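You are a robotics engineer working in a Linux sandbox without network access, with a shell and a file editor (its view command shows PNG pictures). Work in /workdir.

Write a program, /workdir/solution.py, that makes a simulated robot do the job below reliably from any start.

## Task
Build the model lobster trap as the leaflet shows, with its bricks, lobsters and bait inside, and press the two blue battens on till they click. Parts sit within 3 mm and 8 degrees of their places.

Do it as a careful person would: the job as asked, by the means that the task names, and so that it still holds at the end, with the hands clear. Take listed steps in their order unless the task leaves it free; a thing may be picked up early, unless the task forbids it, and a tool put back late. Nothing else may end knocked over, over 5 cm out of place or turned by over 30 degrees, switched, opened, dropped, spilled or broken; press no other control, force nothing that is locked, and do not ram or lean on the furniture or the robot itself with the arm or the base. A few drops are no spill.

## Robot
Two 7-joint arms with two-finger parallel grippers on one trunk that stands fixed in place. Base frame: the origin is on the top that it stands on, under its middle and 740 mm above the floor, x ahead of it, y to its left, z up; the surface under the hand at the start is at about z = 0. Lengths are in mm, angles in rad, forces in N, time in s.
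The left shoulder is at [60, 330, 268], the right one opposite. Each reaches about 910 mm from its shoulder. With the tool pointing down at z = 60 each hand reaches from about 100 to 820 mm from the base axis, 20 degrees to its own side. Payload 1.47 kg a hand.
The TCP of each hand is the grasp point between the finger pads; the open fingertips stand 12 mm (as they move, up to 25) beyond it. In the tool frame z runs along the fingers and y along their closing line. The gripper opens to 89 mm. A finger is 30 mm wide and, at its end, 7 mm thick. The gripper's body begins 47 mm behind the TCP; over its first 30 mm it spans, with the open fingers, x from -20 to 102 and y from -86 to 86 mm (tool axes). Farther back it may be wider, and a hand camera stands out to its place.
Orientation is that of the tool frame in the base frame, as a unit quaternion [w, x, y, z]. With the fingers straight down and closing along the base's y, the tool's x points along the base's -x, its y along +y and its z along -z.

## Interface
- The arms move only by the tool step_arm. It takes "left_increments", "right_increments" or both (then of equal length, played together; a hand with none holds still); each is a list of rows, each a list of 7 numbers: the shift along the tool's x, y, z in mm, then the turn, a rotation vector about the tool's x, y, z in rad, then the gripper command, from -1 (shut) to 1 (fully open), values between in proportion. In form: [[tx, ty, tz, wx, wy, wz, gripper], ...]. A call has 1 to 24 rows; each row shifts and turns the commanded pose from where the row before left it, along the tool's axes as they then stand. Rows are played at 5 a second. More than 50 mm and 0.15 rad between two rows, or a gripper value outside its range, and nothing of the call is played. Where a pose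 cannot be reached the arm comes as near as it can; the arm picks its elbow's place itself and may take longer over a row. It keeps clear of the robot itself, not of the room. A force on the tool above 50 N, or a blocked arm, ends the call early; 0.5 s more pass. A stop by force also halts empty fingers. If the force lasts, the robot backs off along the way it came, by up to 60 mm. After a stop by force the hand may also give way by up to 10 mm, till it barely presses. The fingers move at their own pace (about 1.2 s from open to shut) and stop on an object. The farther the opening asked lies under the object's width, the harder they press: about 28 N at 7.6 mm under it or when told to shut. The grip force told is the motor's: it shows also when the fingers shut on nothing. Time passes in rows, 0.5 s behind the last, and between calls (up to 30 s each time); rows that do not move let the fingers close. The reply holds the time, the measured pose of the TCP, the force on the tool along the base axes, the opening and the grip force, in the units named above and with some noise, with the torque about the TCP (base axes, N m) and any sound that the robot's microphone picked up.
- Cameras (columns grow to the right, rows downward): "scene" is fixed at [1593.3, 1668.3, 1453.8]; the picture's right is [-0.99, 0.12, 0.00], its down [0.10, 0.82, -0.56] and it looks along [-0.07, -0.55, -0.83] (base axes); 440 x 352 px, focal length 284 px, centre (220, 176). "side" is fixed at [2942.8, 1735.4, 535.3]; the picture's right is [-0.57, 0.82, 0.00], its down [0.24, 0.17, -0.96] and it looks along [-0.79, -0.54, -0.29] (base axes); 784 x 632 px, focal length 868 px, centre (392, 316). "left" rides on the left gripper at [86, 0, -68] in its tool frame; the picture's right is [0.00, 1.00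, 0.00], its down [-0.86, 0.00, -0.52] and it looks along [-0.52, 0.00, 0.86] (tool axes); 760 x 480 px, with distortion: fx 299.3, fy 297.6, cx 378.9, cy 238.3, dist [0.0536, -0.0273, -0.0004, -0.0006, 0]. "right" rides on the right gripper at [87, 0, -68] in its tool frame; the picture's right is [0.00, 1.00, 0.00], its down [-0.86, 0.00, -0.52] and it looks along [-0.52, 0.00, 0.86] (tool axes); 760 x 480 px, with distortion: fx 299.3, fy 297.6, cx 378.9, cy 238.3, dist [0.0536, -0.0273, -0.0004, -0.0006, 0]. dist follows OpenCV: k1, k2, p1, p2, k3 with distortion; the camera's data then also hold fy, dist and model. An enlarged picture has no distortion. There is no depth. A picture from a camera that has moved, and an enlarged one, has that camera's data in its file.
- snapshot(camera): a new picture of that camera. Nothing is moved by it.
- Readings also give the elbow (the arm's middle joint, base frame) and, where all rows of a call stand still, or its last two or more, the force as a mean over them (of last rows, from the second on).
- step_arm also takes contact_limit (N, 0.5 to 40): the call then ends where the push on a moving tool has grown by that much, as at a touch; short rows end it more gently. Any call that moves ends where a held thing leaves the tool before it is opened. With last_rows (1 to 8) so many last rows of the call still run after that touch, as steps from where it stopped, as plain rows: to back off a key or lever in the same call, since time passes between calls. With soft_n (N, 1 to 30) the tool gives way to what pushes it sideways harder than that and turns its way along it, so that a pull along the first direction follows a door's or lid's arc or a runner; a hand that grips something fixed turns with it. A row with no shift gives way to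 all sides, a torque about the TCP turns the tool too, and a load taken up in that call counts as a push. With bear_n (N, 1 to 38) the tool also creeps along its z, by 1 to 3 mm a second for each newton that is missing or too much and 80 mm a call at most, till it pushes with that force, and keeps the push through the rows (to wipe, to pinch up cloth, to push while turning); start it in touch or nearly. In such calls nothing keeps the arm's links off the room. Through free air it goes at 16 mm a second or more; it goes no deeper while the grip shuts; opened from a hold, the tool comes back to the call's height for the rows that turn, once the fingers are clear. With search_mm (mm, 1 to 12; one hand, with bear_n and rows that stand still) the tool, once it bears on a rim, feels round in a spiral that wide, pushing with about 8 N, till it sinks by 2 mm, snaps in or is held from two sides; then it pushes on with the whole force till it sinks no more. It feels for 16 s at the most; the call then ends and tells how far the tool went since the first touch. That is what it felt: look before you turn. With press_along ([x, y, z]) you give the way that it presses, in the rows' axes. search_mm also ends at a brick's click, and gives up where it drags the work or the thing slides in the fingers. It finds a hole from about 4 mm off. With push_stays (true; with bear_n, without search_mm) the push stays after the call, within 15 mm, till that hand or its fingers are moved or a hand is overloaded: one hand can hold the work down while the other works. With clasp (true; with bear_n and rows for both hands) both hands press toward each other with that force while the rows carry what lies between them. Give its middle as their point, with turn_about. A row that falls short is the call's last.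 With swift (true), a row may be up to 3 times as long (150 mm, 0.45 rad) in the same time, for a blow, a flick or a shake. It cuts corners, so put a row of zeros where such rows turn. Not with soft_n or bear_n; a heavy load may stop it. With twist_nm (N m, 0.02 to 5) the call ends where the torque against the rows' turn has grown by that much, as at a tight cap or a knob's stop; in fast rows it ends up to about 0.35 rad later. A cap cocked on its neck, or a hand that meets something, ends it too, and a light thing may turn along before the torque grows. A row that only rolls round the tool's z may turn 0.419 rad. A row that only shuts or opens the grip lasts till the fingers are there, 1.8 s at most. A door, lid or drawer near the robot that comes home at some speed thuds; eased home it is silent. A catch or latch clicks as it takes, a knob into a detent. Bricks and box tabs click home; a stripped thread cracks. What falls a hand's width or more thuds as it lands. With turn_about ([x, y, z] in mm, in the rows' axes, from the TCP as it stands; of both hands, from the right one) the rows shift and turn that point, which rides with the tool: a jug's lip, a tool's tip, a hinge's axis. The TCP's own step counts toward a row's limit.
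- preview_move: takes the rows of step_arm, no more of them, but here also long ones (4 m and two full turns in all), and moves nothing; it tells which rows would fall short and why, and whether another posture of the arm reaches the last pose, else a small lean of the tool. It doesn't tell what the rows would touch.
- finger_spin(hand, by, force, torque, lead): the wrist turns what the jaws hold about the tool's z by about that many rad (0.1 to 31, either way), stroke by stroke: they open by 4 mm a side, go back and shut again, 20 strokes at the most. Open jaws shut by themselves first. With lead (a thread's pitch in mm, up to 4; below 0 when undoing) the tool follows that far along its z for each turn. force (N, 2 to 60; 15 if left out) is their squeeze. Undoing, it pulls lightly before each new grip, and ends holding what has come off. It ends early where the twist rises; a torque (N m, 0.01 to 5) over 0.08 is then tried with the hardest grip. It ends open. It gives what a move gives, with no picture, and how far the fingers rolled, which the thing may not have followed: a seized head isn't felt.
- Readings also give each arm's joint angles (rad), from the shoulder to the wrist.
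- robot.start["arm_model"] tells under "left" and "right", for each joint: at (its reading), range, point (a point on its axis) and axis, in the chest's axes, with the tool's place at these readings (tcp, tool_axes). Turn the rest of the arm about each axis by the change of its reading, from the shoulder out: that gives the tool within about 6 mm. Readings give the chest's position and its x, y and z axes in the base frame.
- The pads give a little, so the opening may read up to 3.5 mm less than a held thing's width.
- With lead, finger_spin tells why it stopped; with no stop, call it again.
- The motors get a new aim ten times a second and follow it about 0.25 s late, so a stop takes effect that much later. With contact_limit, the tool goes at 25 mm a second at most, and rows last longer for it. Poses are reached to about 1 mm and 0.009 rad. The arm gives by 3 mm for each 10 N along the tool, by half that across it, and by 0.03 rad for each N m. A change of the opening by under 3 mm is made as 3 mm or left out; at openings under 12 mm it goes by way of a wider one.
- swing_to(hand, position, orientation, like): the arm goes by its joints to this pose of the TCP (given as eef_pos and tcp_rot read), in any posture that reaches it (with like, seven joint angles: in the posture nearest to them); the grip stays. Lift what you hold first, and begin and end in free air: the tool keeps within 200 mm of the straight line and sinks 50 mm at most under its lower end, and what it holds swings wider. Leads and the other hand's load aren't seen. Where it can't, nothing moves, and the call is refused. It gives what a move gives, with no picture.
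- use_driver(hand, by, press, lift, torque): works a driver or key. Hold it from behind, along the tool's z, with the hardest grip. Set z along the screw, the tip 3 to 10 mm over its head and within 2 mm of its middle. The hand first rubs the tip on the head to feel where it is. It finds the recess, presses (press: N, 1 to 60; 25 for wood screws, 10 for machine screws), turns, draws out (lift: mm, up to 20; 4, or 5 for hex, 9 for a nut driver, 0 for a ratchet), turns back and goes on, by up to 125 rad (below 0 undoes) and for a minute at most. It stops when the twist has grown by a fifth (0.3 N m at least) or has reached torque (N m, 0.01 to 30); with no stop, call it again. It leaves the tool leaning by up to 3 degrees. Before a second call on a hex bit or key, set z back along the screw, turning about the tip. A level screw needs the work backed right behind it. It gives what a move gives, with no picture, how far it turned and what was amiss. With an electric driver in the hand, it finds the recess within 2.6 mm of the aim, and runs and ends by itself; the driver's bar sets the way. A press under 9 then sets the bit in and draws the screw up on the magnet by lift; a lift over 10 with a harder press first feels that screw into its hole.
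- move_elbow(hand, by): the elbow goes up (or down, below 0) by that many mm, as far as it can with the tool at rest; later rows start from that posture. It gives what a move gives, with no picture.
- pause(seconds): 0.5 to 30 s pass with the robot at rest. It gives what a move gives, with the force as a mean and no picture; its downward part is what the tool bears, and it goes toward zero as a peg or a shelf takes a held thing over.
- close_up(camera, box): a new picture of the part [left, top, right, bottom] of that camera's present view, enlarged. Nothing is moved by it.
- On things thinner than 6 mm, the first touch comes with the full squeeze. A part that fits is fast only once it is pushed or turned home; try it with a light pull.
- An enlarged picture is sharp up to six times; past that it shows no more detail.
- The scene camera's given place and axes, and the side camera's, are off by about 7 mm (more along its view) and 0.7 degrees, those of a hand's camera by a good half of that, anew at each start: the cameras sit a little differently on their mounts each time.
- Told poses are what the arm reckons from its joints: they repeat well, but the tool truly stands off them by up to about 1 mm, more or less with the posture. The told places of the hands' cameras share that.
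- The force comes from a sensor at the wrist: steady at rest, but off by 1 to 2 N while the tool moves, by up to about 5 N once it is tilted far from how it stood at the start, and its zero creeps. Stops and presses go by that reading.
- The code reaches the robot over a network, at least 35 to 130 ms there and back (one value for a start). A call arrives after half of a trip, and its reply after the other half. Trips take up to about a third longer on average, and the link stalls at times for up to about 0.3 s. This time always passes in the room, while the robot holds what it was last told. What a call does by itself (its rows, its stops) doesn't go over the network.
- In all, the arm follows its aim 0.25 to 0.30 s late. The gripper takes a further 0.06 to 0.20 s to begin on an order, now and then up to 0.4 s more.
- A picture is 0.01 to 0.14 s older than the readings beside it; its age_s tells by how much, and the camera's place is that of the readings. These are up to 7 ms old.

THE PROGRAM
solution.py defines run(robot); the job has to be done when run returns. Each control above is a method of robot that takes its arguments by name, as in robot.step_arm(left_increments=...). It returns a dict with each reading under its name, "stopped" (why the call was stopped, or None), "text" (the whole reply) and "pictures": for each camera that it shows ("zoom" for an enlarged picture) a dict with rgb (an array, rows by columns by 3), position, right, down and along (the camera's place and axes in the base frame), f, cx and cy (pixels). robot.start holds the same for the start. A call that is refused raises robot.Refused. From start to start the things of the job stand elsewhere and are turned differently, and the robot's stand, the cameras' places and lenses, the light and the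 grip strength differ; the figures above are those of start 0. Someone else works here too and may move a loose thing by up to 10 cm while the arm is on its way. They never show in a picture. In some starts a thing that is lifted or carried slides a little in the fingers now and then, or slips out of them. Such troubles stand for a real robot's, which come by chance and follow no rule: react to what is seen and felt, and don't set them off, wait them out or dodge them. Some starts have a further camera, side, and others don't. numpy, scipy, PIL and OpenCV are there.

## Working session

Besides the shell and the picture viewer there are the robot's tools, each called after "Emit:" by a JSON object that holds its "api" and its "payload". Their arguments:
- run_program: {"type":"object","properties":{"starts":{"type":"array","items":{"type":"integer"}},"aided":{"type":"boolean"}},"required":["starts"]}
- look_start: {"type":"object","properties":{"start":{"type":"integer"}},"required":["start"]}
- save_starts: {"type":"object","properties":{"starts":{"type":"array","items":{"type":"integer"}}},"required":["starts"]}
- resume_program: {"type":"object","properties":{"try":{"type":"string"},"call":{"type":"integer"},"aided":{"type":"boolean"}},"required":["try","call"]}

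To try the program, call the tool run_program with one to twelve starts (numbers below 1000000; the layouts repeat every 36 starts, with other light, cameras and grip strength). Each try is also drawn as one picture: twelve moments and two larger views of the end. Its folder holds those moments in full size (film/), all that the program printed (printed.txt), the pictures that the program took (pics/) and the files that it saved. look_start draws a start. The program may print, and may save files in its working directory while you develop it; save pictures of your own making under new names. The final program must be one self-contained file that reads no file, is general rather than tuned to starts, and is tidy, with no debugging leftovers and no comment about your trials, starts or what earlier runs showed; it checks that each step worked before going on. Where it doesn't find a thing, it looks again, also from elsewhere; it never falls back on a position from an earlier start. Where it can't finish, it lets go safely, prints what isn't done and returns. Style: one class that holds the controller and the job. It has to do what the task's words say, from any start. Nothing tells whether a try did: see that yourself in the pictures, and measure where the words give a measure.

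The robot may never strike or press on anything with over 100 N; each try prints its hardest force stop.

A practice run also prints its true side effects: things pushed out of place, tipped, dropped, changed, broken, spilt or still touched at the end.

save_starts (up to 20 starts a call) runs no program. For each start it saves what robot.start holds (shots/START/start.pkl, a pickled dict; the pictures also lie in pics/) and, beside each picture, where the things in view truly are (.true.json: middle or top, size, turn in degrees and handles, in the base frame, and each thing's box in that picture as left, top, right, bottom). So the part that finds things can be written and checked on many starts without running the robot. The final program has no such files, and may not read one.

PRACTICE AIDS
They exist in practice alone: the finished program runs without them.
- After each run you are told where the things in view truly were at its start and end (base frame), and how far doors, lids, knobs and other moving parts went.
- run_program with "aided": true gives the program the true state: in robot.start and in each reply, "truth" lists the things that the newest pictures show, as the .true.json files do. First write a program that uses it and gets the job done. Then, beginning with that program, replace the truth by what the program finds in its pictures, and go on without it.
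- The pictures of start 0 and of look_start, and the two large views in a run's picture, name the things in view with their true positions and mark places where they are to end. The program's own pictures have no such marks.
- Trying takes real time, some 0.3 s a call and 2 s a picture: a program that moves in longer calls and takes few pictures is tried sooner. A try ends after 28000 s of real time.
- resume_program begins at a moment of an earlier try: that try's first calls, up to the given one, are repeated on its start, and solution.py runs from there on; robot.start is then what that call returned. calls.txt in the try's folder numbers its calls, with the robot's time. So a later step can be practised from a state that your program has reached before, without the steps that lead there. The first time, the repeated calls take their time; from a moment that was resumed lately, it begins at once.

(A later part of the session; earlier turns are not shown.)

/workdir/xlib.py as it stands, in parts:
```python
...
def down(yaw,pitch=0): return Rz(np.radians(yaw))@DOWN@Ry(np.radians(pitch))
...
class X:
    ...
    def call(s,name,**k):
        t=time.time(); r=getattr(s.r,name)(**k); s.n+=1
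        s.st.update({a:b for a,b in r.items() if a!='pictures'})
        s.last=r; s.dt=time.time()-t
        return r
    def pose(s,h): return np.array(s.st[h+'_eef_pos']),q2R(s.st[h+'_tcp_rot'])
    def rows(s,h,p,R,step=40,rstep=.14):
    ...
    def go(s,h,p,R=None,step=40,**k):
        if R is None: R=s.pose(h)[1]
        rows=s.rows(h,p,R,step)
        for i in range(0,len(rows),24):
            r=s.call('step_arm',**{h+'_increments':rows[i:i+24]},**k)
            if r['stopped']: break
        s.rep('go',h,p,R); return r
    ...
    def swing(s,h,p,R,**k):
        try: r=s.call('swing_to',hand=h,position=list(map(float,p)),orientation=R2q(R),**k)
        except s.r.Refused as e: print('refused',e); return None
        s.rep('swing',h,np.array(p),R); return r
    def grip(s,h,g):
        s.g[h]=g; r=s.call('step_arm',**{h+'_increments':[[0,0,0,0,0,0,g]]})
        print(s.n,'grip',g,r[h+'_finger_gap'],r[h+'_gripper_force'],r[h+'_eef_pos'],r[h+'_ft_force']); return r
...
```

Emit:
{"api": "run_program", "payload": {"starts": [0]}}

```text
start 0: the program ran to its end; ended at 36 s after 57 calls; force stops 0; side effects: trap leaflet is still touched; picture: runs/006_start0/film.png
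truly, at the start (base frame, mm): trap floor middle [495.0, 69.0, 23.0], turned 166.0 degrees; side panel middle [433.0, -234.0, 52.0], turned 90.0 degrees; side panel middle [383.0, -234.0, 52.0], turned 90.0 degrees; top lath middle [629.0, -233.0, 30.0], turned 90.0 degrees; top lath middle [583.0, -234.0, 30.0], turned 90.0 degrees; top lath middle [537.0, -234.0, 30.0], turned 90.0 degrees; top lath middle [491.0, -234.0, 30.0], turned 90.0 degrees; end frame middle [435.0, 265.0, 61.0], turned 90.0 degrees; end frame middle [435.0, 355.0, 61.0], turned 90.0 degrees; net frame middle [435.0, 310.0, 53.0], turned 90.0 degrees; ballast brick middle [560.0, 270.0, 27.0], turned 90.0 degrees; toy lobster middle [635.0, 290.0, 21.0], turned 90.0 degrees; ballast brick middle [560.0, 355.0, 27.0], turned 90.0 degrees; toy lobster middle [635.0, 400.0, 21.0], turned 90.0 degrees; bait bead middle [565.0, 425.0, 32.0], turned 90.0 degrees; model buoy middle [584.0, 575.0, 15.0], turned 179.0 degrees
truly, at the end (base frame, mm): trap floor middle [495.0, 69.0, 23.0], turned 166.0 degrees; side panel middle [433.0, -234.0, 52.0], turned 90.0 degrees; side panel middle [383.0, -234.0, 52.0], turned 90.0 degrees; top lath middle [629.0, -233.0, 30.0], turned 90.0 degrees; top lath middle [583.0, -234.0, 30.0], turned 90.0 degrees; top lath middle [537.0, -234.0, 30.0], turned 90.0 degrees; top lath middle [491.0, -234.0, 30.0], turned 90.0 degrees; end frame middle [435.0, 265.0, 61.0], turned 90.0 degrees; end frame middle [435.0, 355.0, 61.0], turned 90.0 degrees; net frame middle [435.0, 310.0, 53.0], turned 90.0 degrees; ballast brick middle [560.0, 270.0, 27.0], turned 90.0 degrees; toy lobster middle [635.0, 290.0, 21.0], turned 90.0 degrees; ballast brick middle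 [560.0, 355.0, 27.0], turned 90.0 degrees; toy lobster middle [635.0, 400.0, 21.0], turned 90.0 degrees; bait bead middle [565.0, 425.0, 32.0], turned 90.0 degrees; model buoy middle [584.0, 575.0, 15.0], turned 179.0 degrees
702, -0.49, 0.84, 0.688] F [0.6, -0.8, 1.0] t 18.6 dt 1.6 None []
snap 0.9
zoom 0.8 2.64 times; it has an f, cx and cy of its own
zoom 0.7 6.70 times; it has an f, cx and cy of its own
30 go right [ 510.  -252.9  259.6] err [ 1.  -0.1 -1. ] [ 0.007 -0.001 -0.003] q [1.613, -0.806, -1.342, 2.084, -0.37, 1.145, -1.136] F [0.1, 0.6, -0.5] t 22.2 dt 2.7 None []
snap 1.0
zoom 0.7 1.75 times; it has an f, cx and cy of its own
zoom 0.6 8.19 times; it has an f, cx and cy of its own
34 go right [ 400 -300  330] err [-0.6  0.1  0.7] [-0.001 -0.001 -0.   ] q [1.176, -1.0, -0.915, 2.234, -0.326, 1.419, -1.086] F [0.4, 0.7, -0.1] t 24.1 dt 1.3 None []
35 go left [386.5 438.9 235.9] err [-0.4 -0.  -0.2] [ 0.004  0.001 -0.003] q [-0.517, -0.454, 0.091, 2.461, 0.209, 1.127, 1.567] F [0.1, 0.4, -0.1] t 26.4 dt 1.9 None []
snap 0.9
zoom 0.7 3.00 times; it has an f, cx and cy of its own
38 go left [458.2 330.  279.8] err [0.2 0.4 0.7] [ 0.001 -0.001  0.004] q [-1.99, -0.908, 1.407, 1.663, 0.62, 2.016, 2.48] F [-0.2, 0.3, -0.2] t 30.1 dt 2.8 None []
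snap 1.0
zoom 0.8 2.84 times; it has an f, cx and cy of its own
zoom 0.7 3.60 times; it has an f, cx and cy of its own
42 go left [611.  380.  186.4] err [-0.6 -0.1 -0.7] [-0.006  0.005  0.001] q [-2.571, -1.098, 1.777, 1.136, 0.869, 1.923, 2.583] F [-0.1, 0.4, -0.4] t 32.0 dt 1.4 None []
snap 0.9
zoom 0.7 6.71 times; it has an f, cx and cy of its own
zoom 0.7 6.41 times; it has an f, cx and cy of its own
zoom 0.7 4.52 times; it has an f, cx and cy of its own
47 go left [600.  355.1 200.4] err [ 5.2 19.2 -8.2] [-0.171  0.157 -0.924] q [-2.426, -1.239, 1.461, 1.372, 1.183, 1.969, 3.063] F [-0.1, 0.3, -0.2] t 34.4 dt 1.9 stopped in row 7 (left hand): the arm was blocked (upper arm on something outside); the commanded pose is now the measured one []
snap 1.0
zoom 0.8 6.30 times; it has an f, cx and cy of its own
zoom 0.9 6.78 times; it has an f, cx and cy of its own
zoom 0.9 5.29 times; it has an f, cx and cy of its own
zoom 1.0 3.32 times; it has an f, cx and cy of its own
53 go left [682.3 385.5 183.5] err [-76.1 -10.2  15. ] [-0.587 -0.083 -2.244] q [-2.438, -1.278, 1.4, 1.367, 1.244, 2.016, 3.067] F [-0.4, 0.3, -0.4] t 36.0 dt 1.3 stopped in row 2 (left hand): the arm was blocked (upper arm on something outside); the commanded pose is now the measured one []
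snap 1.0
zoom 0.9 6.41 times; it has an f, cx and cy of its own
zoom 0.9 7.44 times; it has an f, cx and cy of its own
zoom 1.0 2.09 times; it has an f, cx and cy of its own
```

```bash
cd /workdir/runs/006_start0; grep go printed.txt
```

```text
1 go left [413 520 330] err [0.6 0.4 0.1] [-0.002  0.     0.   ] q [-0.764, -0.271, 0.234, 2.019, 0.063, 1.386, 2.588] F [-0.4, 0.2, -0.3] t 1.3 dt 1.2 None []
2 go right [493.8  69.  245.3] err [ 0.4 -0.3  0.9] [ 0.006 -0.001 -0.003] q [0.497, 0.754, 0.291, 0.918, 0.052, 1.765, -2.396] F [-0.6, 0.2, -1.0] t 3.3 dt 1.8 None []
5 go right [448.5 124.4 233.7] err [-0.5  0.1 -1.7] [-0.     0.002  0.005] q [0.712, 0.436, 0.169, 1.457, -0.016, 1.244, -1.403] F [0.1, -0.5, -0.3] t 6.5 dt 2.2 None []
8 go right [495.3  70.2 245.3] err [ 0.  -0.2  1.1] [-0.001 -0.001 -0.003] q [0.609, 0.19, 0.077, 1.859, 0.279, 0.812, -0.806] F [0.6, 0.3, 0.3] t 9.0 dt 1.9 None []
16 go right [557.6 105.2 233.7] err [0.2 0.6 0.1] [-0.002 -0.003  0.   ] q [0.799, 0.663, -0.126, 1.108, 0.066, 1.319, 0.166] F [-0.2, -0.1, 0.6] t 11.8 dt 1.7 None []
19 go right [496.2  68.7 245.3] err [ 0.  -0.5 -0.2] [-0.001 -0.001 -0.003] q [1.136, 0.278, -0.328, 1.731, -0.283, 0.984, 1.213] F [0.4, -0.6, 1.1] t 13.9 dt 1.5 None []
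22 go right [ 549.2 -234.   258.9] err [0.1 0.1 0.3] [0.    0.006 0.006] q [0.602, 0.232, -0.478, 1.663, 0.126, 1.431, 0.096] F [-0.2, -0.3, -0.4] t 16.5 dt 1.9 None []
26 go right [ 399.1 -234.   288.3] err [-0.3  0.6 -1. ] [-0.005 -0.005 -0.003] q [0.6, -0.833, -0.197, 2.702, -0.49, 0.84, 0.688] F [0.6, -0.8, 1.0] t 18.6 dt 1.6 None []
30 go right [ 510.  -252.9  259.6] err [ 1.  -0.1 -1. ] [ 0.007 -0.001 -0.003] q [1.613, -0.806, -1.342, 2.084, -0.37, 1.145, -1.136] F [0.1, 0.6, -0.5] t 22.2 dt 2.7 None []
34 go right [ 400 -300  330] err [-0.6  0.1  0.7] [-0.001 -0.001 -0.   ] q [1.176, -1.0, -0.915, 2.234, -0.326, 1.419, -1.086] F [0.4, 0.7, -0.1] t 24.1 dt 1.3 None []
35 go left [386.5 438.9 235.9] err [-0.4 -0.  -0.2] [ 0.004  0.001 -0.003] q [-0.517, -0.454, 0.091, 2.461, 0.209, 1.127, 1.567] F [0.1, 0.4, -0.1] t 26.4 dt 1.9 None []
38 go left [458.2 330.  279.8] err [0.2 0.4 0.7] [ 0.001 -0.001  0.004] q [-1.99, -0.908, 1.407, 1.663, 0.62, 2.016, 2.48] F [-0.2, 0.3, -0.2] t 30.1 dt 2.8 None []
42 go left [611.  380.  186.4] err [-0.6 -0.1 -0.7] [-0.006  0.005  0.001] q [-2.571, -1.098, 1.777, 1.136, 0.869, 1.923, 2.583] F [-0.1, 0.4, -0.4] t 32.0 dt 1.4 None []
47 go left [600.  355.1 200.4] err [ 5.2 19.2 -8.2] [-0.171  0.157 -0.924] q [-2.426, -1.239, 1.461, 1.372, 1.183, 1.969, 3.063] F [-0.1, 0.3, -0.2] t 34.4 dt 1.9 stopped in row 7 (left hand): the arm was blocked (upper arm on something outside); the commanded pose is now the measured one []
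53 go left [682.3 385.5 183.5] err [-76.1 -10.2  15. ] [-0.587 -0.083 -2.244] q [-2.438, -1.278, 1.4, 1.367, 1.244, 2.016, 3.067] F [-0.4, 0.3, -0.4] t 36.0 dt 1.3 stopped in row 2 (left hand): the arm was blocked (upper arm on something outside); the commanded pose is now the measured one []
```

```bash
cd /workdir; cat > grid.py <<'E'
import cv2,sys,numpy as np
out,cols=sys.argv[1],int(sys.argv[2]); fs=sys.argv[3:]
I=[]
for f in fs:
    im=cv2.imread(f); c=np.zeros((480,760,3),np.uint8)
    s=min(760/im.shape[1],480/im.shape[0],1); 
    if s<1: im=cv2.resize(im,None,fx=s,fy=s,interpolation=cv2.INTER_AREA)
    c[:im.shape[0],:im.shape[1]]=im[:480,:760]; cv2.putText(c,f.split('/')[-1],(5,18),0,.6,(0,255,255),1); I.append(c)
while len(I)%cols: I.append(np.zeros_like(I[0]))
cv2.imwrite(out,np.vstack([np.hstack(I[i:i+cols]) for i in range(0,len(I),cols)]))
E
cd runs/006_start0; python3 ../../grid.py ../../v/a.png 2 f2z.png f2z0.png f2z1.png f2z2.png f2z3.png f1z.png; python3 ../../grid.py ../../v/b.png 2 p0z.png p0za.png p1z.png p1za.png p2z.png p2za.png;  python3 ../../grid.py ../../v/c.png 2 e0z.png e1z.png e1zb.png s0za.png s0zb.png s0zc.png
```

```text
(no output)
```

View /workdir/v/a.png

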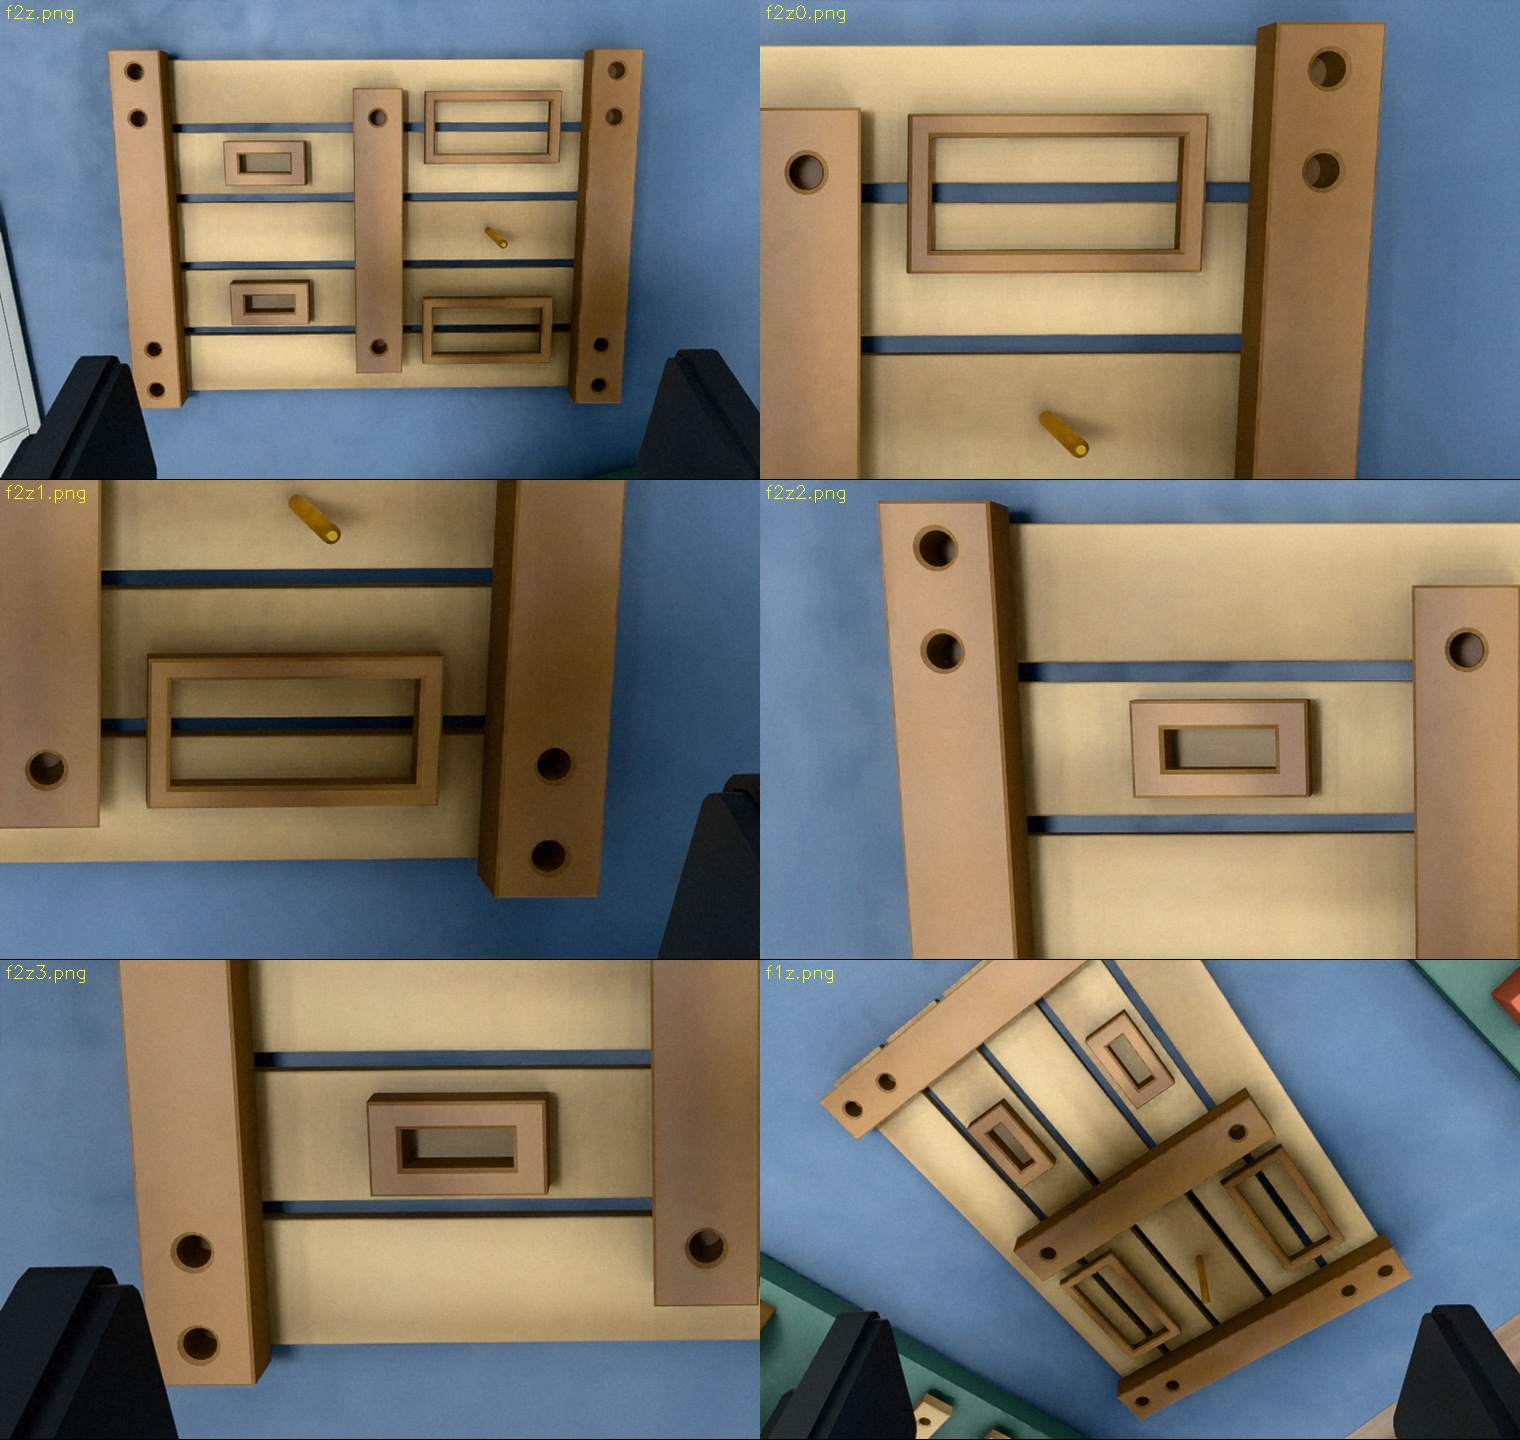

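View /workdir/v/b.png

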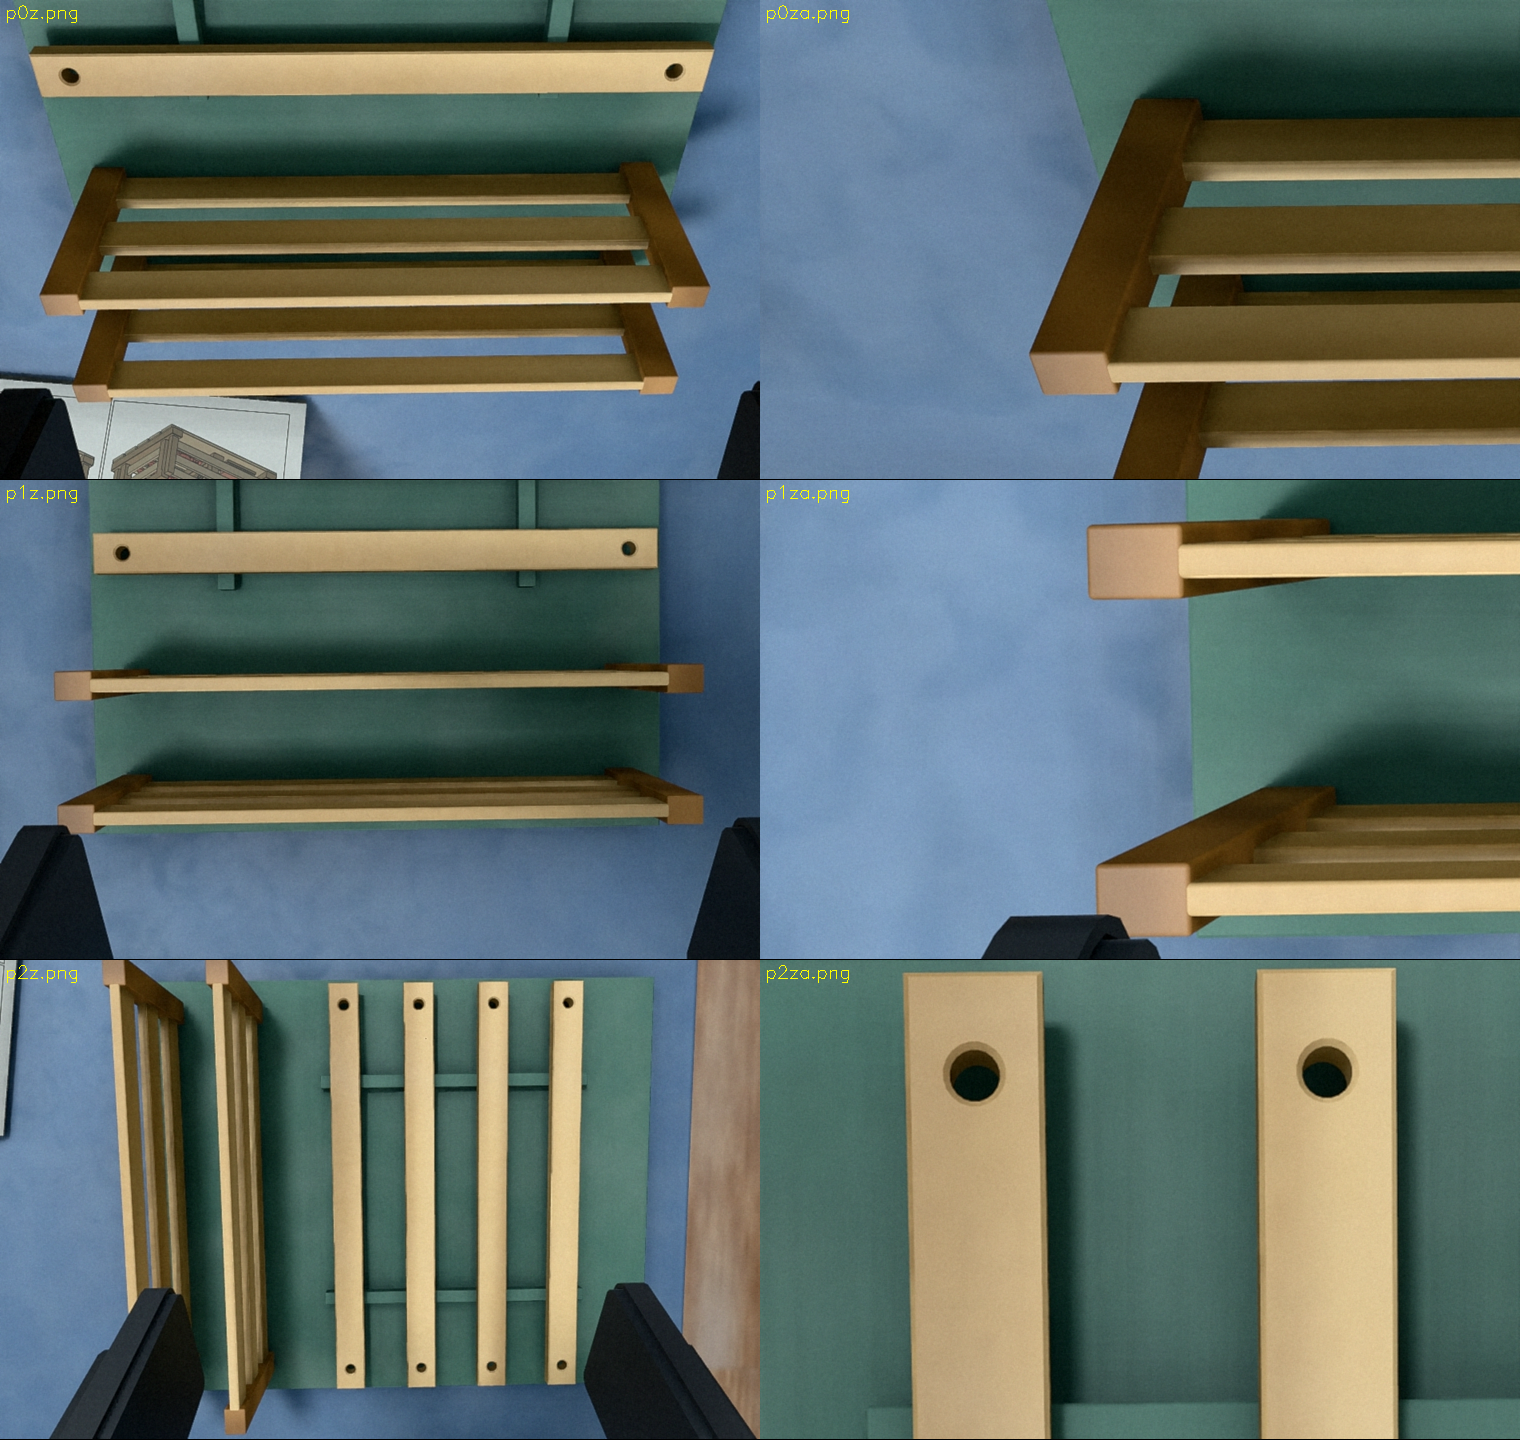

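View /workdir/v/c.png

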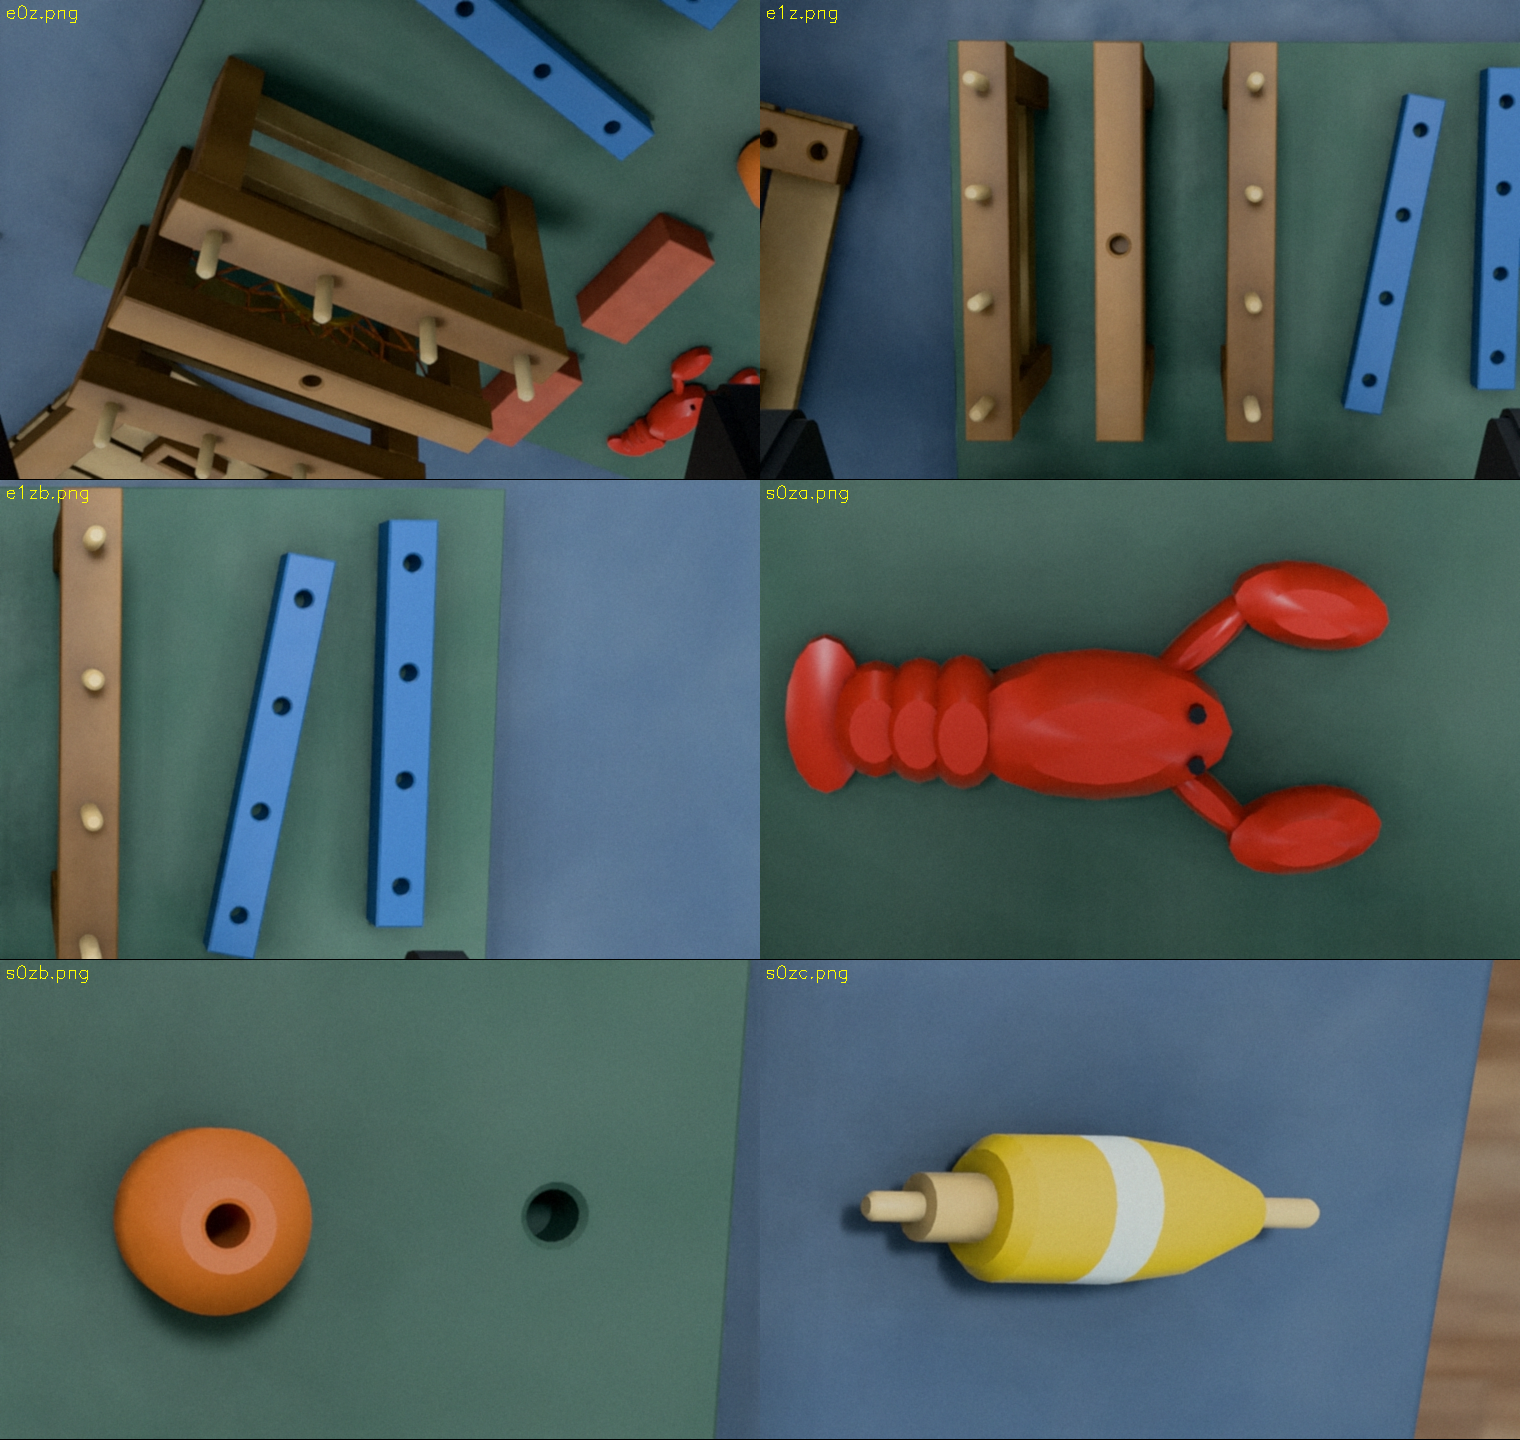

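```bash
cd /workdir; cat > solution.py <<'E'
import sys,os
sys.path.insert(0,'/workdir')
from xlib import *
def run(robot):
    x=X(robot); t0=time.time(); print('wall',t0)
    log=[]
    def rec(kind,h,p,R): log.append((kind,h,np.array(p,float),R,x.pose(h),x.st[h+'_joint angles'],x.st[h+'_elbow'],x.st['time_s']))
    rec('start','right',*x.pose('right'))
    x.go('left',[450,520,380])
    r=robot.preview_move(right_increments=x.rows('right',[480,-200,380],down(-120))); print(r['text']); print(r.keys())
    r=robot.preview_move(right_increments=x.rows('right',[480,-200,380],down(60))); print(r['text'])
    rng=np.random.default_rng(1)
    yaw=0
    for i in range(14):
        yaw=np.clip(yaw+rng.uniform(-90,60),-240,10)
        p=[rng.uniform(420,680),rng.uniform(-450,100),rng.uniform(220,380)]; R=down(yaw,rng.uniform(-20,20))
        x.go('right',p,R); rec('go','right',p,R)
    for i in range(5):
        yaw=rng.uniform(-240,0)
        p=[rng.uniform(420,680),rng.uniform(-450,100),rng.uniform(300,380)]; R=down(yaw,rng.uniform(-20,20))
        r=x.swing('right',p,R); rec('swing','right',p,R)
    if r: print(r['text'])
    pickle.dump(log,open('log.pkl','wb'))
    # commanded against measured
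    x.go('right',[550,-60,260],down(-90))
    for i in range(3): x.grip('right',1)
    for i in range(3): x.go('right',[550,-60,260],down(-90))
    for d in (0.3,0.3,0.3,-0.3,-.3):
        r=x.call('step_arm',right_increments=[[d,0,0,0,0,0,1]]); print(r['right_eef_pos'],r['right_tcp_rot'],r['time_s'])
    r=x.call('pause',seconds=1); print(r['right_eef_pos'])
    print('wall',time.time())
E
```

```text
(no output)
```

Emit:
{"api": "run_program", "payload": {"starts": [0,4]}}

```text
start 0: the program ran to its end; ended at 59 s after 35 calls; force stops 0; side effects: none; picture: runs/007_start0/film.png
truly, at the start (base frame, mm): trap floor middle [495.0, 69.0, 23.0], turned 166.0 degrees; side panel middle [433.0, -234.0, 52.0], turned 90.0 degrees; side panel middle [383.0, -234.0, 52.0], turned 90.0 degrees; top lath middle [629.0, -233.0, 30.0], turned 90.0 degrees; top lath middle [583.0, -234.0, 30.0], turned 90.0 degrees; top lath middle [537.0, -234.0, 30.0], turned 90.0 degrees; top lath middle [491.0, -234.0, 30.0], turned 90.0 degrees; end frame middle [435.0, 265.0, 61.0], turned 90.0 degrees; end frame middle [435.0, 355.0, 61.0], turned 90.0 degrees; net frame middle [435.0, 310.0, 53.0], turned 90.0 degrees; ballast brick middle [560.0, 270.0, 27.0], turned 90.0 degrees; toy lobster middle [635.0, 290.0, 21.0], turned 90.0 degrees; ballast brick middle [560.0, 355.0, 27.0], turned 90.0 degrees; toy lobster middle [635.0, 400.0, 21.0], turned 90.0 degrees; bait bead middle [565.0, 425.0, 32.0], turned 90.0 degrees; model buoy middle [584.0, 575.0, 15.0], turned 179.0 degrees
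truly, at the end (base frame, mm): trap floor middle [495.0, 69.0, 23.0], turned 166.0 degrees; side panel middle [433.0, -234.0, 52.0], turned 90.0 degrees; side panel middle [383.0, -234.0, 52.0], turned 90.0 degrees; top lath middle [629.0, -233.0, 30.0], turned 90.0 degrees; top lath middle [583.0, -234.0, 30.0], turned 90.0 degrees; top lath middle [537.0, -234.0, 30.0], turned 90.0 degrees; top lath middle [491.0, -234.0, 30.0], turned 90.0 degrees; end frame middle [435.0, 265.0, 61.0], turned 90.0 degrees; end frame middle [435.0, 355.0, 61.0], turned 90.0 degrees; net frame middle [435.0, 310.0, 53.0], turned 90.0 degrees; ballast brick middle [560.0, 270.0, 27.0], turned 90.0 degrees; toy lobster middle [635.0, 290.0, 21.0], turned 90.0 degrees; ballast brick middle [560.0, 355.0, 27.0], turned 90.0 degrees; toy lobster middle [635.0, 400.0, 21.0], turned 90.0 degrees; bait bead middle [565.0, 425.0, 32.0], turned 90.0 degrees; model buoy middle [584.0, 575.0, 15.0], turned 179.0 degrees
47] F [-0.3, -0.6, 0.4] t 34.9 dt 2.2 None []
refused it found no way there; nothing moved
17 swing right [483.8 -27.3 316.9] err [ 0.5  0.  -0.2] [-0.003  0.002 -0.004] q [0.332, 0.066, 0.206, 1.744, 0.209, 1.251, -1.239] F [0.6, 0.1, 0.3] t 38.5 dt 3.2 None []
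18 swing right [ 634.6 -359.5  330. ] err [ 0.3 -0.7 -0. ] [ 0.    -0.002  0.001] q [0.185, 0.506, -0.433, 1.087, 0.278, 1.693, 0.593] F [0.3, 0.1, -0.2] t 41.6 dt 2.8 None []
19 swing right [ 466.4 -232.1  300.5] err [-0.5  0.5 -0.2] [-0.004 -0.004  0.003] q [0.735, -0.223, -0.365, 2.056, -0.258, 1.316, -1.405] F [0.1, -0.9, 0.6] t 44.7 dt 2.7 None []
time_s: 44.7
left_eef_pos: [450.0, 519.3, 380.2]
left_tcp_rot: [0.0, 0.001, 1.0, 0.0]
left_ft_force: [-0.2, 0.0, -0.3]
left_wrist_torque: [0.0, -0.03, -0.02]
left_finger_gap: 88.8
left_gripper_force: 0.1
left_joint angles: [-0.756, -0.143, 0.276, 1.754, 0.038, 1.525, 2.655]
left_elbow: [76.0, 325.1, 564.9]
right_eef_pos: [465.9, -231.6, 300.3]
right_tcp_rot: [0.069, 0.599, 0.796, -0.05]
right_ft_force: [0.1, -0.9, 0.6]
right_wrist_torque: [0.15, 0.02, 0.0]
right_finger_gap: 88.8
right_gripper_force: 0.0
right_joint angles: [0.735, -0.223, -0.365, 2.056, -0.258, 1.316, -1.405]
right_elbow: [60.1, -355.0, 565.1]
chest position: [0.2, 0.0, 267.9]
chest axes: [[1.0, 0.0, 0.0], [0.0, 1.0, 0.0], [0.0, 0.0, 1.0]]
20 go right [550 -60 260] err [ 0.2 -1.2  1.8] [ 0.003  0.006 -0.003] q [0.747, 0.298, -0.291, 1.576, 0.094, 1.283, -1.129] F [0.4, -0.3, 0.0] t 47.2 dt 2.2 None []
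21 grip 1 88.8 0.1 [551.3, -60.5, 259.8] [0.3, -0.6, 0.5]
22 grip 1 88.8 0.0 [551.2, -60.3, 260.7] [0.3, -0.7, 0.3]
23 grip 1 88.8 0.1 [551.2, -60.3, 260.6] [0.2, -0.6, 0.3]
24 go right [550 -60 260] err [-0.2 -0.1  0.1] [ 0.001 -0.001 -0.003] q [0.75, 0.295, -0.291, 1.588, 0.087, 1.269, -1.122] F [-0.4, 0.1, 0.3] t 51.5 dt 0.8 None []
25 go right [550 -60 260] err [-0.1  0.  -0.2] [ 0.001 -0.004 -0.003] q [0.75, 0.295, -0.291, 1.588, 0.087, 1.269, -1.122] F [-0.2, -0.4, 0.4] t 52.3 dt 0.7 None []
26 go right [550 -60 260] err [ 0.1  0.  -0.1] [0.003 0.006 0.008] q [0.745, 0.302, -0.29, 1.578, 0.094, 1.279, -1.136] F [-0.1, -0.4, 0.3] t 53.2 dt 0.8 None []
[550.0, -60.0, 259.8] [-0.003, 0.705, 0.709, -0.001] 54.1
[550.0, -60.0, 259.8] [-0.003, 0.705, 0.709, -0.001] 54.9
[550.0, -58.9, 259.6] [-0.003, 0.705, 0.709, -0.001] 55.8
[550.1, -59.0, 259.7] [-0.003, 0.705, 0.709, -0.001] 56.6
[549.8, -60.1, 259.7] [-0.003, 0.705, 0.709, -0.001] 57.5
[549.8, -60.0, 259.6]
wall 1798947551.8828201

start 4: the program ran to its end; ended at 54 s after 35 calls; force stops 0; side effects: none; picture: runs/007_start4/film.png
truly, at the start (base frame, mm): trap floor middle [511.0, 76.0, 23.0], turned 95.0 degrees; side panel middle [448.0, -253.0, 52.0], turned 90.0 degrees; side panel middle [398.0, -253.0, 52.0], turned 90.0 degrees; top lath middle [644.0, -253.0, 30.0], turned 90.0 degrees; top lath middle [598.0, -253.0, 30.0], turned 90.0 degrees; top lath middle [552.0, -253.0, 30.0], turned 90.0 degrees; top lath middle [506.0, -253.0, 30.0], turned 90.0 degrees; end frame middle [435.0, 265.0, 61.0], turned 90.0 degrees; end frame middle [435.0, 355.0, 61.0], turned 90.0 degrees; net frame middle [435.0, 310.0, 53.0], turned 90.0 degrees; ballast brick middle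 [560.0, 270.0, 27.0], turned 90.0 degrees; toy lobster middle [635.0, 290.0, 21.0], turned 90.0 degrees; ballast brick middle [560.0, 355.0, 27.0], turned 90.0 degrees; toy lobster middle [635.0, 400.0, 21.0], turned 90.0 degrees; bait bead middle [561.0, 414.0, 32.0], turned -80.0 degrees; model buoy middle [619.0, 574.0, 15.0], turned -1.0 degrees
truly, at the end (base frame, mm): trap floor middle [511.0, 76.0, 23.0], turned 95.0 degrees; side panel middle [448.0, -253.0, 52.0], turned 90.0 degrees; side panel middle [398.0, -253.0, 52.0], turned 90.0 degrees; top lath middle [644.0, -253.0, 30.0], turned 90.0 degrees; top lath middle [598.0, -253.0, 30.0], turned 90.0 degrees; top lath middle [552.0, -253.0, 30.0], turned 90.0 degrees; top lath middle [506.0, -253.0, 30.0], turned 90.0 degrees; end frame middle [435.0, 265.0, 61.0], turned 90.0 degrees; end frame middle [435.0, 355.0, 61.0], turned 90.0 degrees; net frame middle [435.0, 310.0, 53.0], turned 90.0 degrees; ballast brick middle [560.0, 270.0, 27.0], turned 90.0 degrees; toy lobster middle [635.0, 290.0, 21.0], turned 90.0 degrees; ballast brick middle [560.0, 355.0, 27.0], turned 90.0 degrees; toy lobster middle [635.0, 400.0, 21.0], turned 90.0 degrees; bait bead middle [561.0, 414.0, 32.0], turned -80.0 degrees; model buoy middle [619.0, 574.0, 15.0], turned -1.0 degrees
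1.131] F [0.0, -0.1, 0.0] t 32.6 dt 1.8 None []
refused it found no way there; nothing moved
17 swing right [483.8 -27.3 316.9] err [-0.1 -0.9 -0.5] [-0.002 -0.002 -0.001] q [0.34, 0.061, 0.197, 1.751, 0.209, 1.248, -1.239] F [-0.2, -0.3, 0.6] t 36.1 dt 2.7 None []
18 swing right [ 634.6 -359.5  330. ] err [-0.2 -0.4 -0.1] [ 0.001 -0.005 -0.001] q [0.14, 0.492, -0.356, 1.096, 0.241, 1.681, 0.616] F [-0.1, -0.3, 0.1] t 39.0 dt 2.4 None []
19 swing right [ 466.4 -232.1  300.5] err [-0.2  0.2  0. ] [-0.     0.003  0.001] q [0.716, -0.216, -0.351, 2.051, -0.248, 1.321, -1.414] F [0.3, 0.0, -0.4] t 42.0 dt 2.4 None []
time_s: 42.0
left_eef_pos: [449.8, 520.1, 380.0]
left_tcp_rot: [-0.001, -0.001, 1.0, 0.0]
left_ft_force: [-0.4, 0.3, -0.1]
left_wrist_torque: [-0.05, -0.05, 0.0]
left_finger_gap: 88.8
left_gripper_force: 0.0
left_joint angles: [1.319, -0.834, -1.089, 1.691, -0.745, 1.836, -2.967]
left_elbow: [55.1, 535.8, 482.9]
right_eef_pos: [466.2, -231.9, 300.5]
right_tcp_rot: [0.065, 0.6, 0.796, -0.051]
right_ft_force: [0.3, 0.0, -0.4]
right_wrist_torque: [0.0, 0.05, -0.01]
right_finger_gap: 88.8
right_gripper_force: 0.1
right_joint angles: [0.716, -0.216, -0.351, 2.051, -0.248, 1.321, -1.414]
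right_elbow: [61.1, -353.1, 565.0]
chest position: [-0.0, -0.1, 268.0]
chest axes: [[1.0, 0.0, 0.0], [0.0, 1.0, 0.0], [0.0, 0.0, 1.0]]
20 go right [550 -60 260] err [0.6 0.2 0.2] [ 0.    -0.003 -0.   ] q [0.737, 0.297, -0.274, 1.585, 0.08, 1.271, -1.121] F [0.1, 0.0, 0.0] t 43.5 dt 1.5 None []
21 grip 1 88.8 0.3 [550.1, -60.0, 260.3] [0.2, -0.1, 0.0]
22 grip 1 88.8 0.0 [550.0, -60.3, 260.2] [0.1, -0.1, -0.1]
23 grip 1 88.8 0.0 [550.1, -60.3, 260.2] [0.2, 0.0, -0.1]
24 go right [550 -60 260] err [ 0.1 -0.3  0.2] [ 0.001 -0.004  0.001] q [0.737, 0.291, -0.272, 1.59, 0.08, 1.267, -1.122] F [0.2, -0.1, 0.0] t 46.7 dt 0.6 None []
25 go right [550 -60 260] err [ 0.3 -0.2  0.3] [-0.004  0.001  0.003] q [0.735, 0.3, -0.272, 1.576, 0.08, 1.279, -1.122] F [0.1, -0.1, -0.1] t 47.5 dt 0.6 None []
26 go right [550 -60 260] err [-0.5  0.4 -1. ] [ 0.003  0.008 -0.007] q [0.731, 0.302, -0.272, 1.578, 0.089, 1.279, -1.119] F [0.2, 0.0, 0.1] t 48.3 dt 0.8 None []
[549.6, -59.5, 259.4] [-0.004, 0.71, 0.705, -0.001] 49.0
[549.6, -59.6, 259.3] [-0.004, 0.71, 0.705, -0.001] 49.8
[549.6, -59.6, 259.3] [-0.004, 0.71, 0.705, -0.001] 50.6
[549.6, -59.6, 259.3] [-0.004, 0.71, 0.705, -0.001] 51.4
[549.6, -59.6, 259.3] [-0.004, 0.71, 0.705, -0.001] 52.2
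[549.6, -59.6, 259.3]
wall 1798947546.157149
```

```bash
cd /workdir; head -32 runs/007_start0/printed.txt; head -1 runs/007_start4/printed.txt
```

```text
wall 1798947499.1696339
1 go left [450 520 380] err [ 0.  -0.2  0.1] [0. 0. 0.] q [-0.757, -0.143, 0.276, 1.754, 0.038, 1.525, 2.653] F [-0.3, 0.3, -0.2] t 2.1 dt 1.8 None []
every row is in reach
dict_keys(['stopped', 'text', 'every row is in reach', 'pictures'])
every row is in reach
2 go right [ 667.1 -370.7  371.8] err [ 0.2 -0.4  0. ] [0.005 0.004 0.006] q [-0.031, 0.401, -0.042, 1.134, 0.0, 1.48, -2.986] F [0.0, -1.1, 0.8] t 5.2 dt 2.5 None []
3 go right [ 635.2 -224.9  307.9] err [ 0.1  0.5 -0.8] [-0.003 -0.005 -0.006] q [0.284, 0.208, -0.003, 1.628, -0.305, 1.131, -2.056] F [-0.3, -0.9, 0.9] t 6.9 dt 2.0 None []
4 go right [ 559.9 -268.6  346.1] err [-0.  -0.2 -0. ] [-0.004  0.     0.003] q [0.173, -0.019, -0.024, 1.756, -0.063, 1.281, -2.69] F [0.2, -0.7, 0.5] t 8.4 dt 1.3 None []
5 go right [ 454.9 -228.3  252.6] err [-0.4 -0.2  0. ] [ 0.002 -0.003 -0.004] q [0.215, -0.297, 0.096, 2.302, -0.124, 1.044, -2.098] F [-0.5, -0.6, 0.4] t 9.8 dt 1.3 None []
6 go right [ 492.9 -183.1  376.9] err [ 1.5  0.9 -0.5] [-0.001 -0.001 -0.001] q [0.22, 0.206, 0.019, 1.337, 0.161, 1.876, -2.592] F [-0.3, -0.1, -1.0] t 11.5 dt 1.5 None []
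7 go right [ 560.7 -297.7  245.7] err [-0.4  0.   0.8] [0.003 0.002 0.007] q [-0.171, 0.398, 0.298, 1.45, -0.091, 1.639, -3.061] F [0.3, 0.2, -0.6] t 13.2 dt 1.5 None []
8 go right [ 450.1 -107.1  344.3] err [ 1.3  0.8 -0.9] [-0.001  0.002 -0.008] q [0.021, -0.044, 0.459, 1.744, 0.068, 1.503, -2.489] F [-0.3, -0.5, 0.3] t 15.3 dt 1.7 None []
9 go right [ 430.3 -159.3  293.5] err [-0.7 -0.2  0.1] [-0.    -0.003 -0.   ] q [0.082, -0.501, 0.335, 2.395, 0.113, 0.922, -2.967] F [0.1, -0.5, 0.9] t 16.8 dt 1.1 None []
10 go right [ 641.7 -123.9  261.6] err [-1.1 -0.9 -1.6] [ 0.002 -0.002 -0.003] q [0.274, 0.962, 0.19, 0.475, -0.108, 1.943, -2.941] F [-0.3, -0.4, 0.1] t 19.5 dt 2.7 None []
11 go right [552.8 -35.8 243.7] err [1.2 0.4 1.5] [-0.001  0.005  0.002] q [0.361, 0.55, 0.187, 1.223, 0.03, 1.566, -2.555] F [-0.1, -0.7, -0.8] t 21.0 dt 1.2 None []
12 go right [ 624.6 -344.6  348.4] err [0.6 2.4 0.1] [-0.001 -0.002 -0.001] q [-1.162, 0.398, 1.379, 1.593, -0.41, 1.26, -3.054] F [0.4, -0.7, 0.4] t 24.4 dt 2.7 None []
13 go right [642.4  23.7 360.2] err [ -6.8 -74.8  -3.5] [-0.023 -0.038  0.276] q [0.347, 0.92, 0.726, 0.339, -0.665, 1.929, -1.649] F [0.1, -0.3, 0.1] t 28.0 dt 3.5 None []
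14 go right [421.8 -94.9 335.2] err [-0.2 -0.1 -0.2] [-0.001 -0.    -0.003] q [-0.527, -0.52, 0.817, 2.091, 0.567, 1.297, -0.958] F [0.5, -0.2, 0.0] t 30.6 dt 2.1 None []
15 go right [476.  -98.4 348.8] err [ 0.8  0.5 -0. ] [ 0.001 -0.     0.   ] q [-0.796, -0.632, 1.028, 2.028, 0.592, 1.169, -0.185] F [0.1, -0.7, 0.4] t 32.5 dt 1.7 None []
16 swing right [545.4  42.1 333.8] err [ 0.5  0.3 -0.2] [ 0.001 -0.001  0.002] q [0.532, 0.508, 0.229, 1.066, -0.168, 1.552, 1.147] F [-0.3, -0.6, 0.4] t 34.9 dt 2.2 None []
refused it found no way there; nothing moved
17 swing right [483.8 -27.3 316.9] err [ 0.5  0.  -0.2] [-0.003  0.002 -0.004] q [0.332, 0.066, 0.206, 1.744, 0.209, 1.251, -1.239] F [0.6, 0.1, 0.3] t 38.5 dt 3.2 None []
18 swing right [ 634.6 -359.5  330. ] err [ 0.3 -0.7 -0. ] [ 0.    -0.002  0.001] q [0.185, 0.506, -0.433, 1.087, 0.278, 1.693, 0.593] F [0.3, 0.1, -0.2] t 41.6 dt 2.8 None []
19 swing right [ 466.4 -232.1  300.5] err [-0.5  0.5 -0.2] [-0.004 -0.004  0.003] q [0.735, -0.223, -0.365, 2.056, -0.258, 1.316, -1.405] F [0.1, -0.9, 0.6] t 44.7 dt 2.7 None []
time_s: 44.7
left_eef_pos: [450.0, 519.3, 380.2]
left_tcp_rot: [0.0, 0.001, 1.0, 0.0]
left_ft_force: [-0.2, 0.0, -0.3]
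left_wrist_torque: [0.0, -0.03, -0.02]
left_finger_gap: 88.8
left_gripper_force: 0.1
left_joint angles: [-0.756, -0.143, 0.276, 1.754, 0.038, 1.525, 2.655]
wall 1798947499.0696366
```

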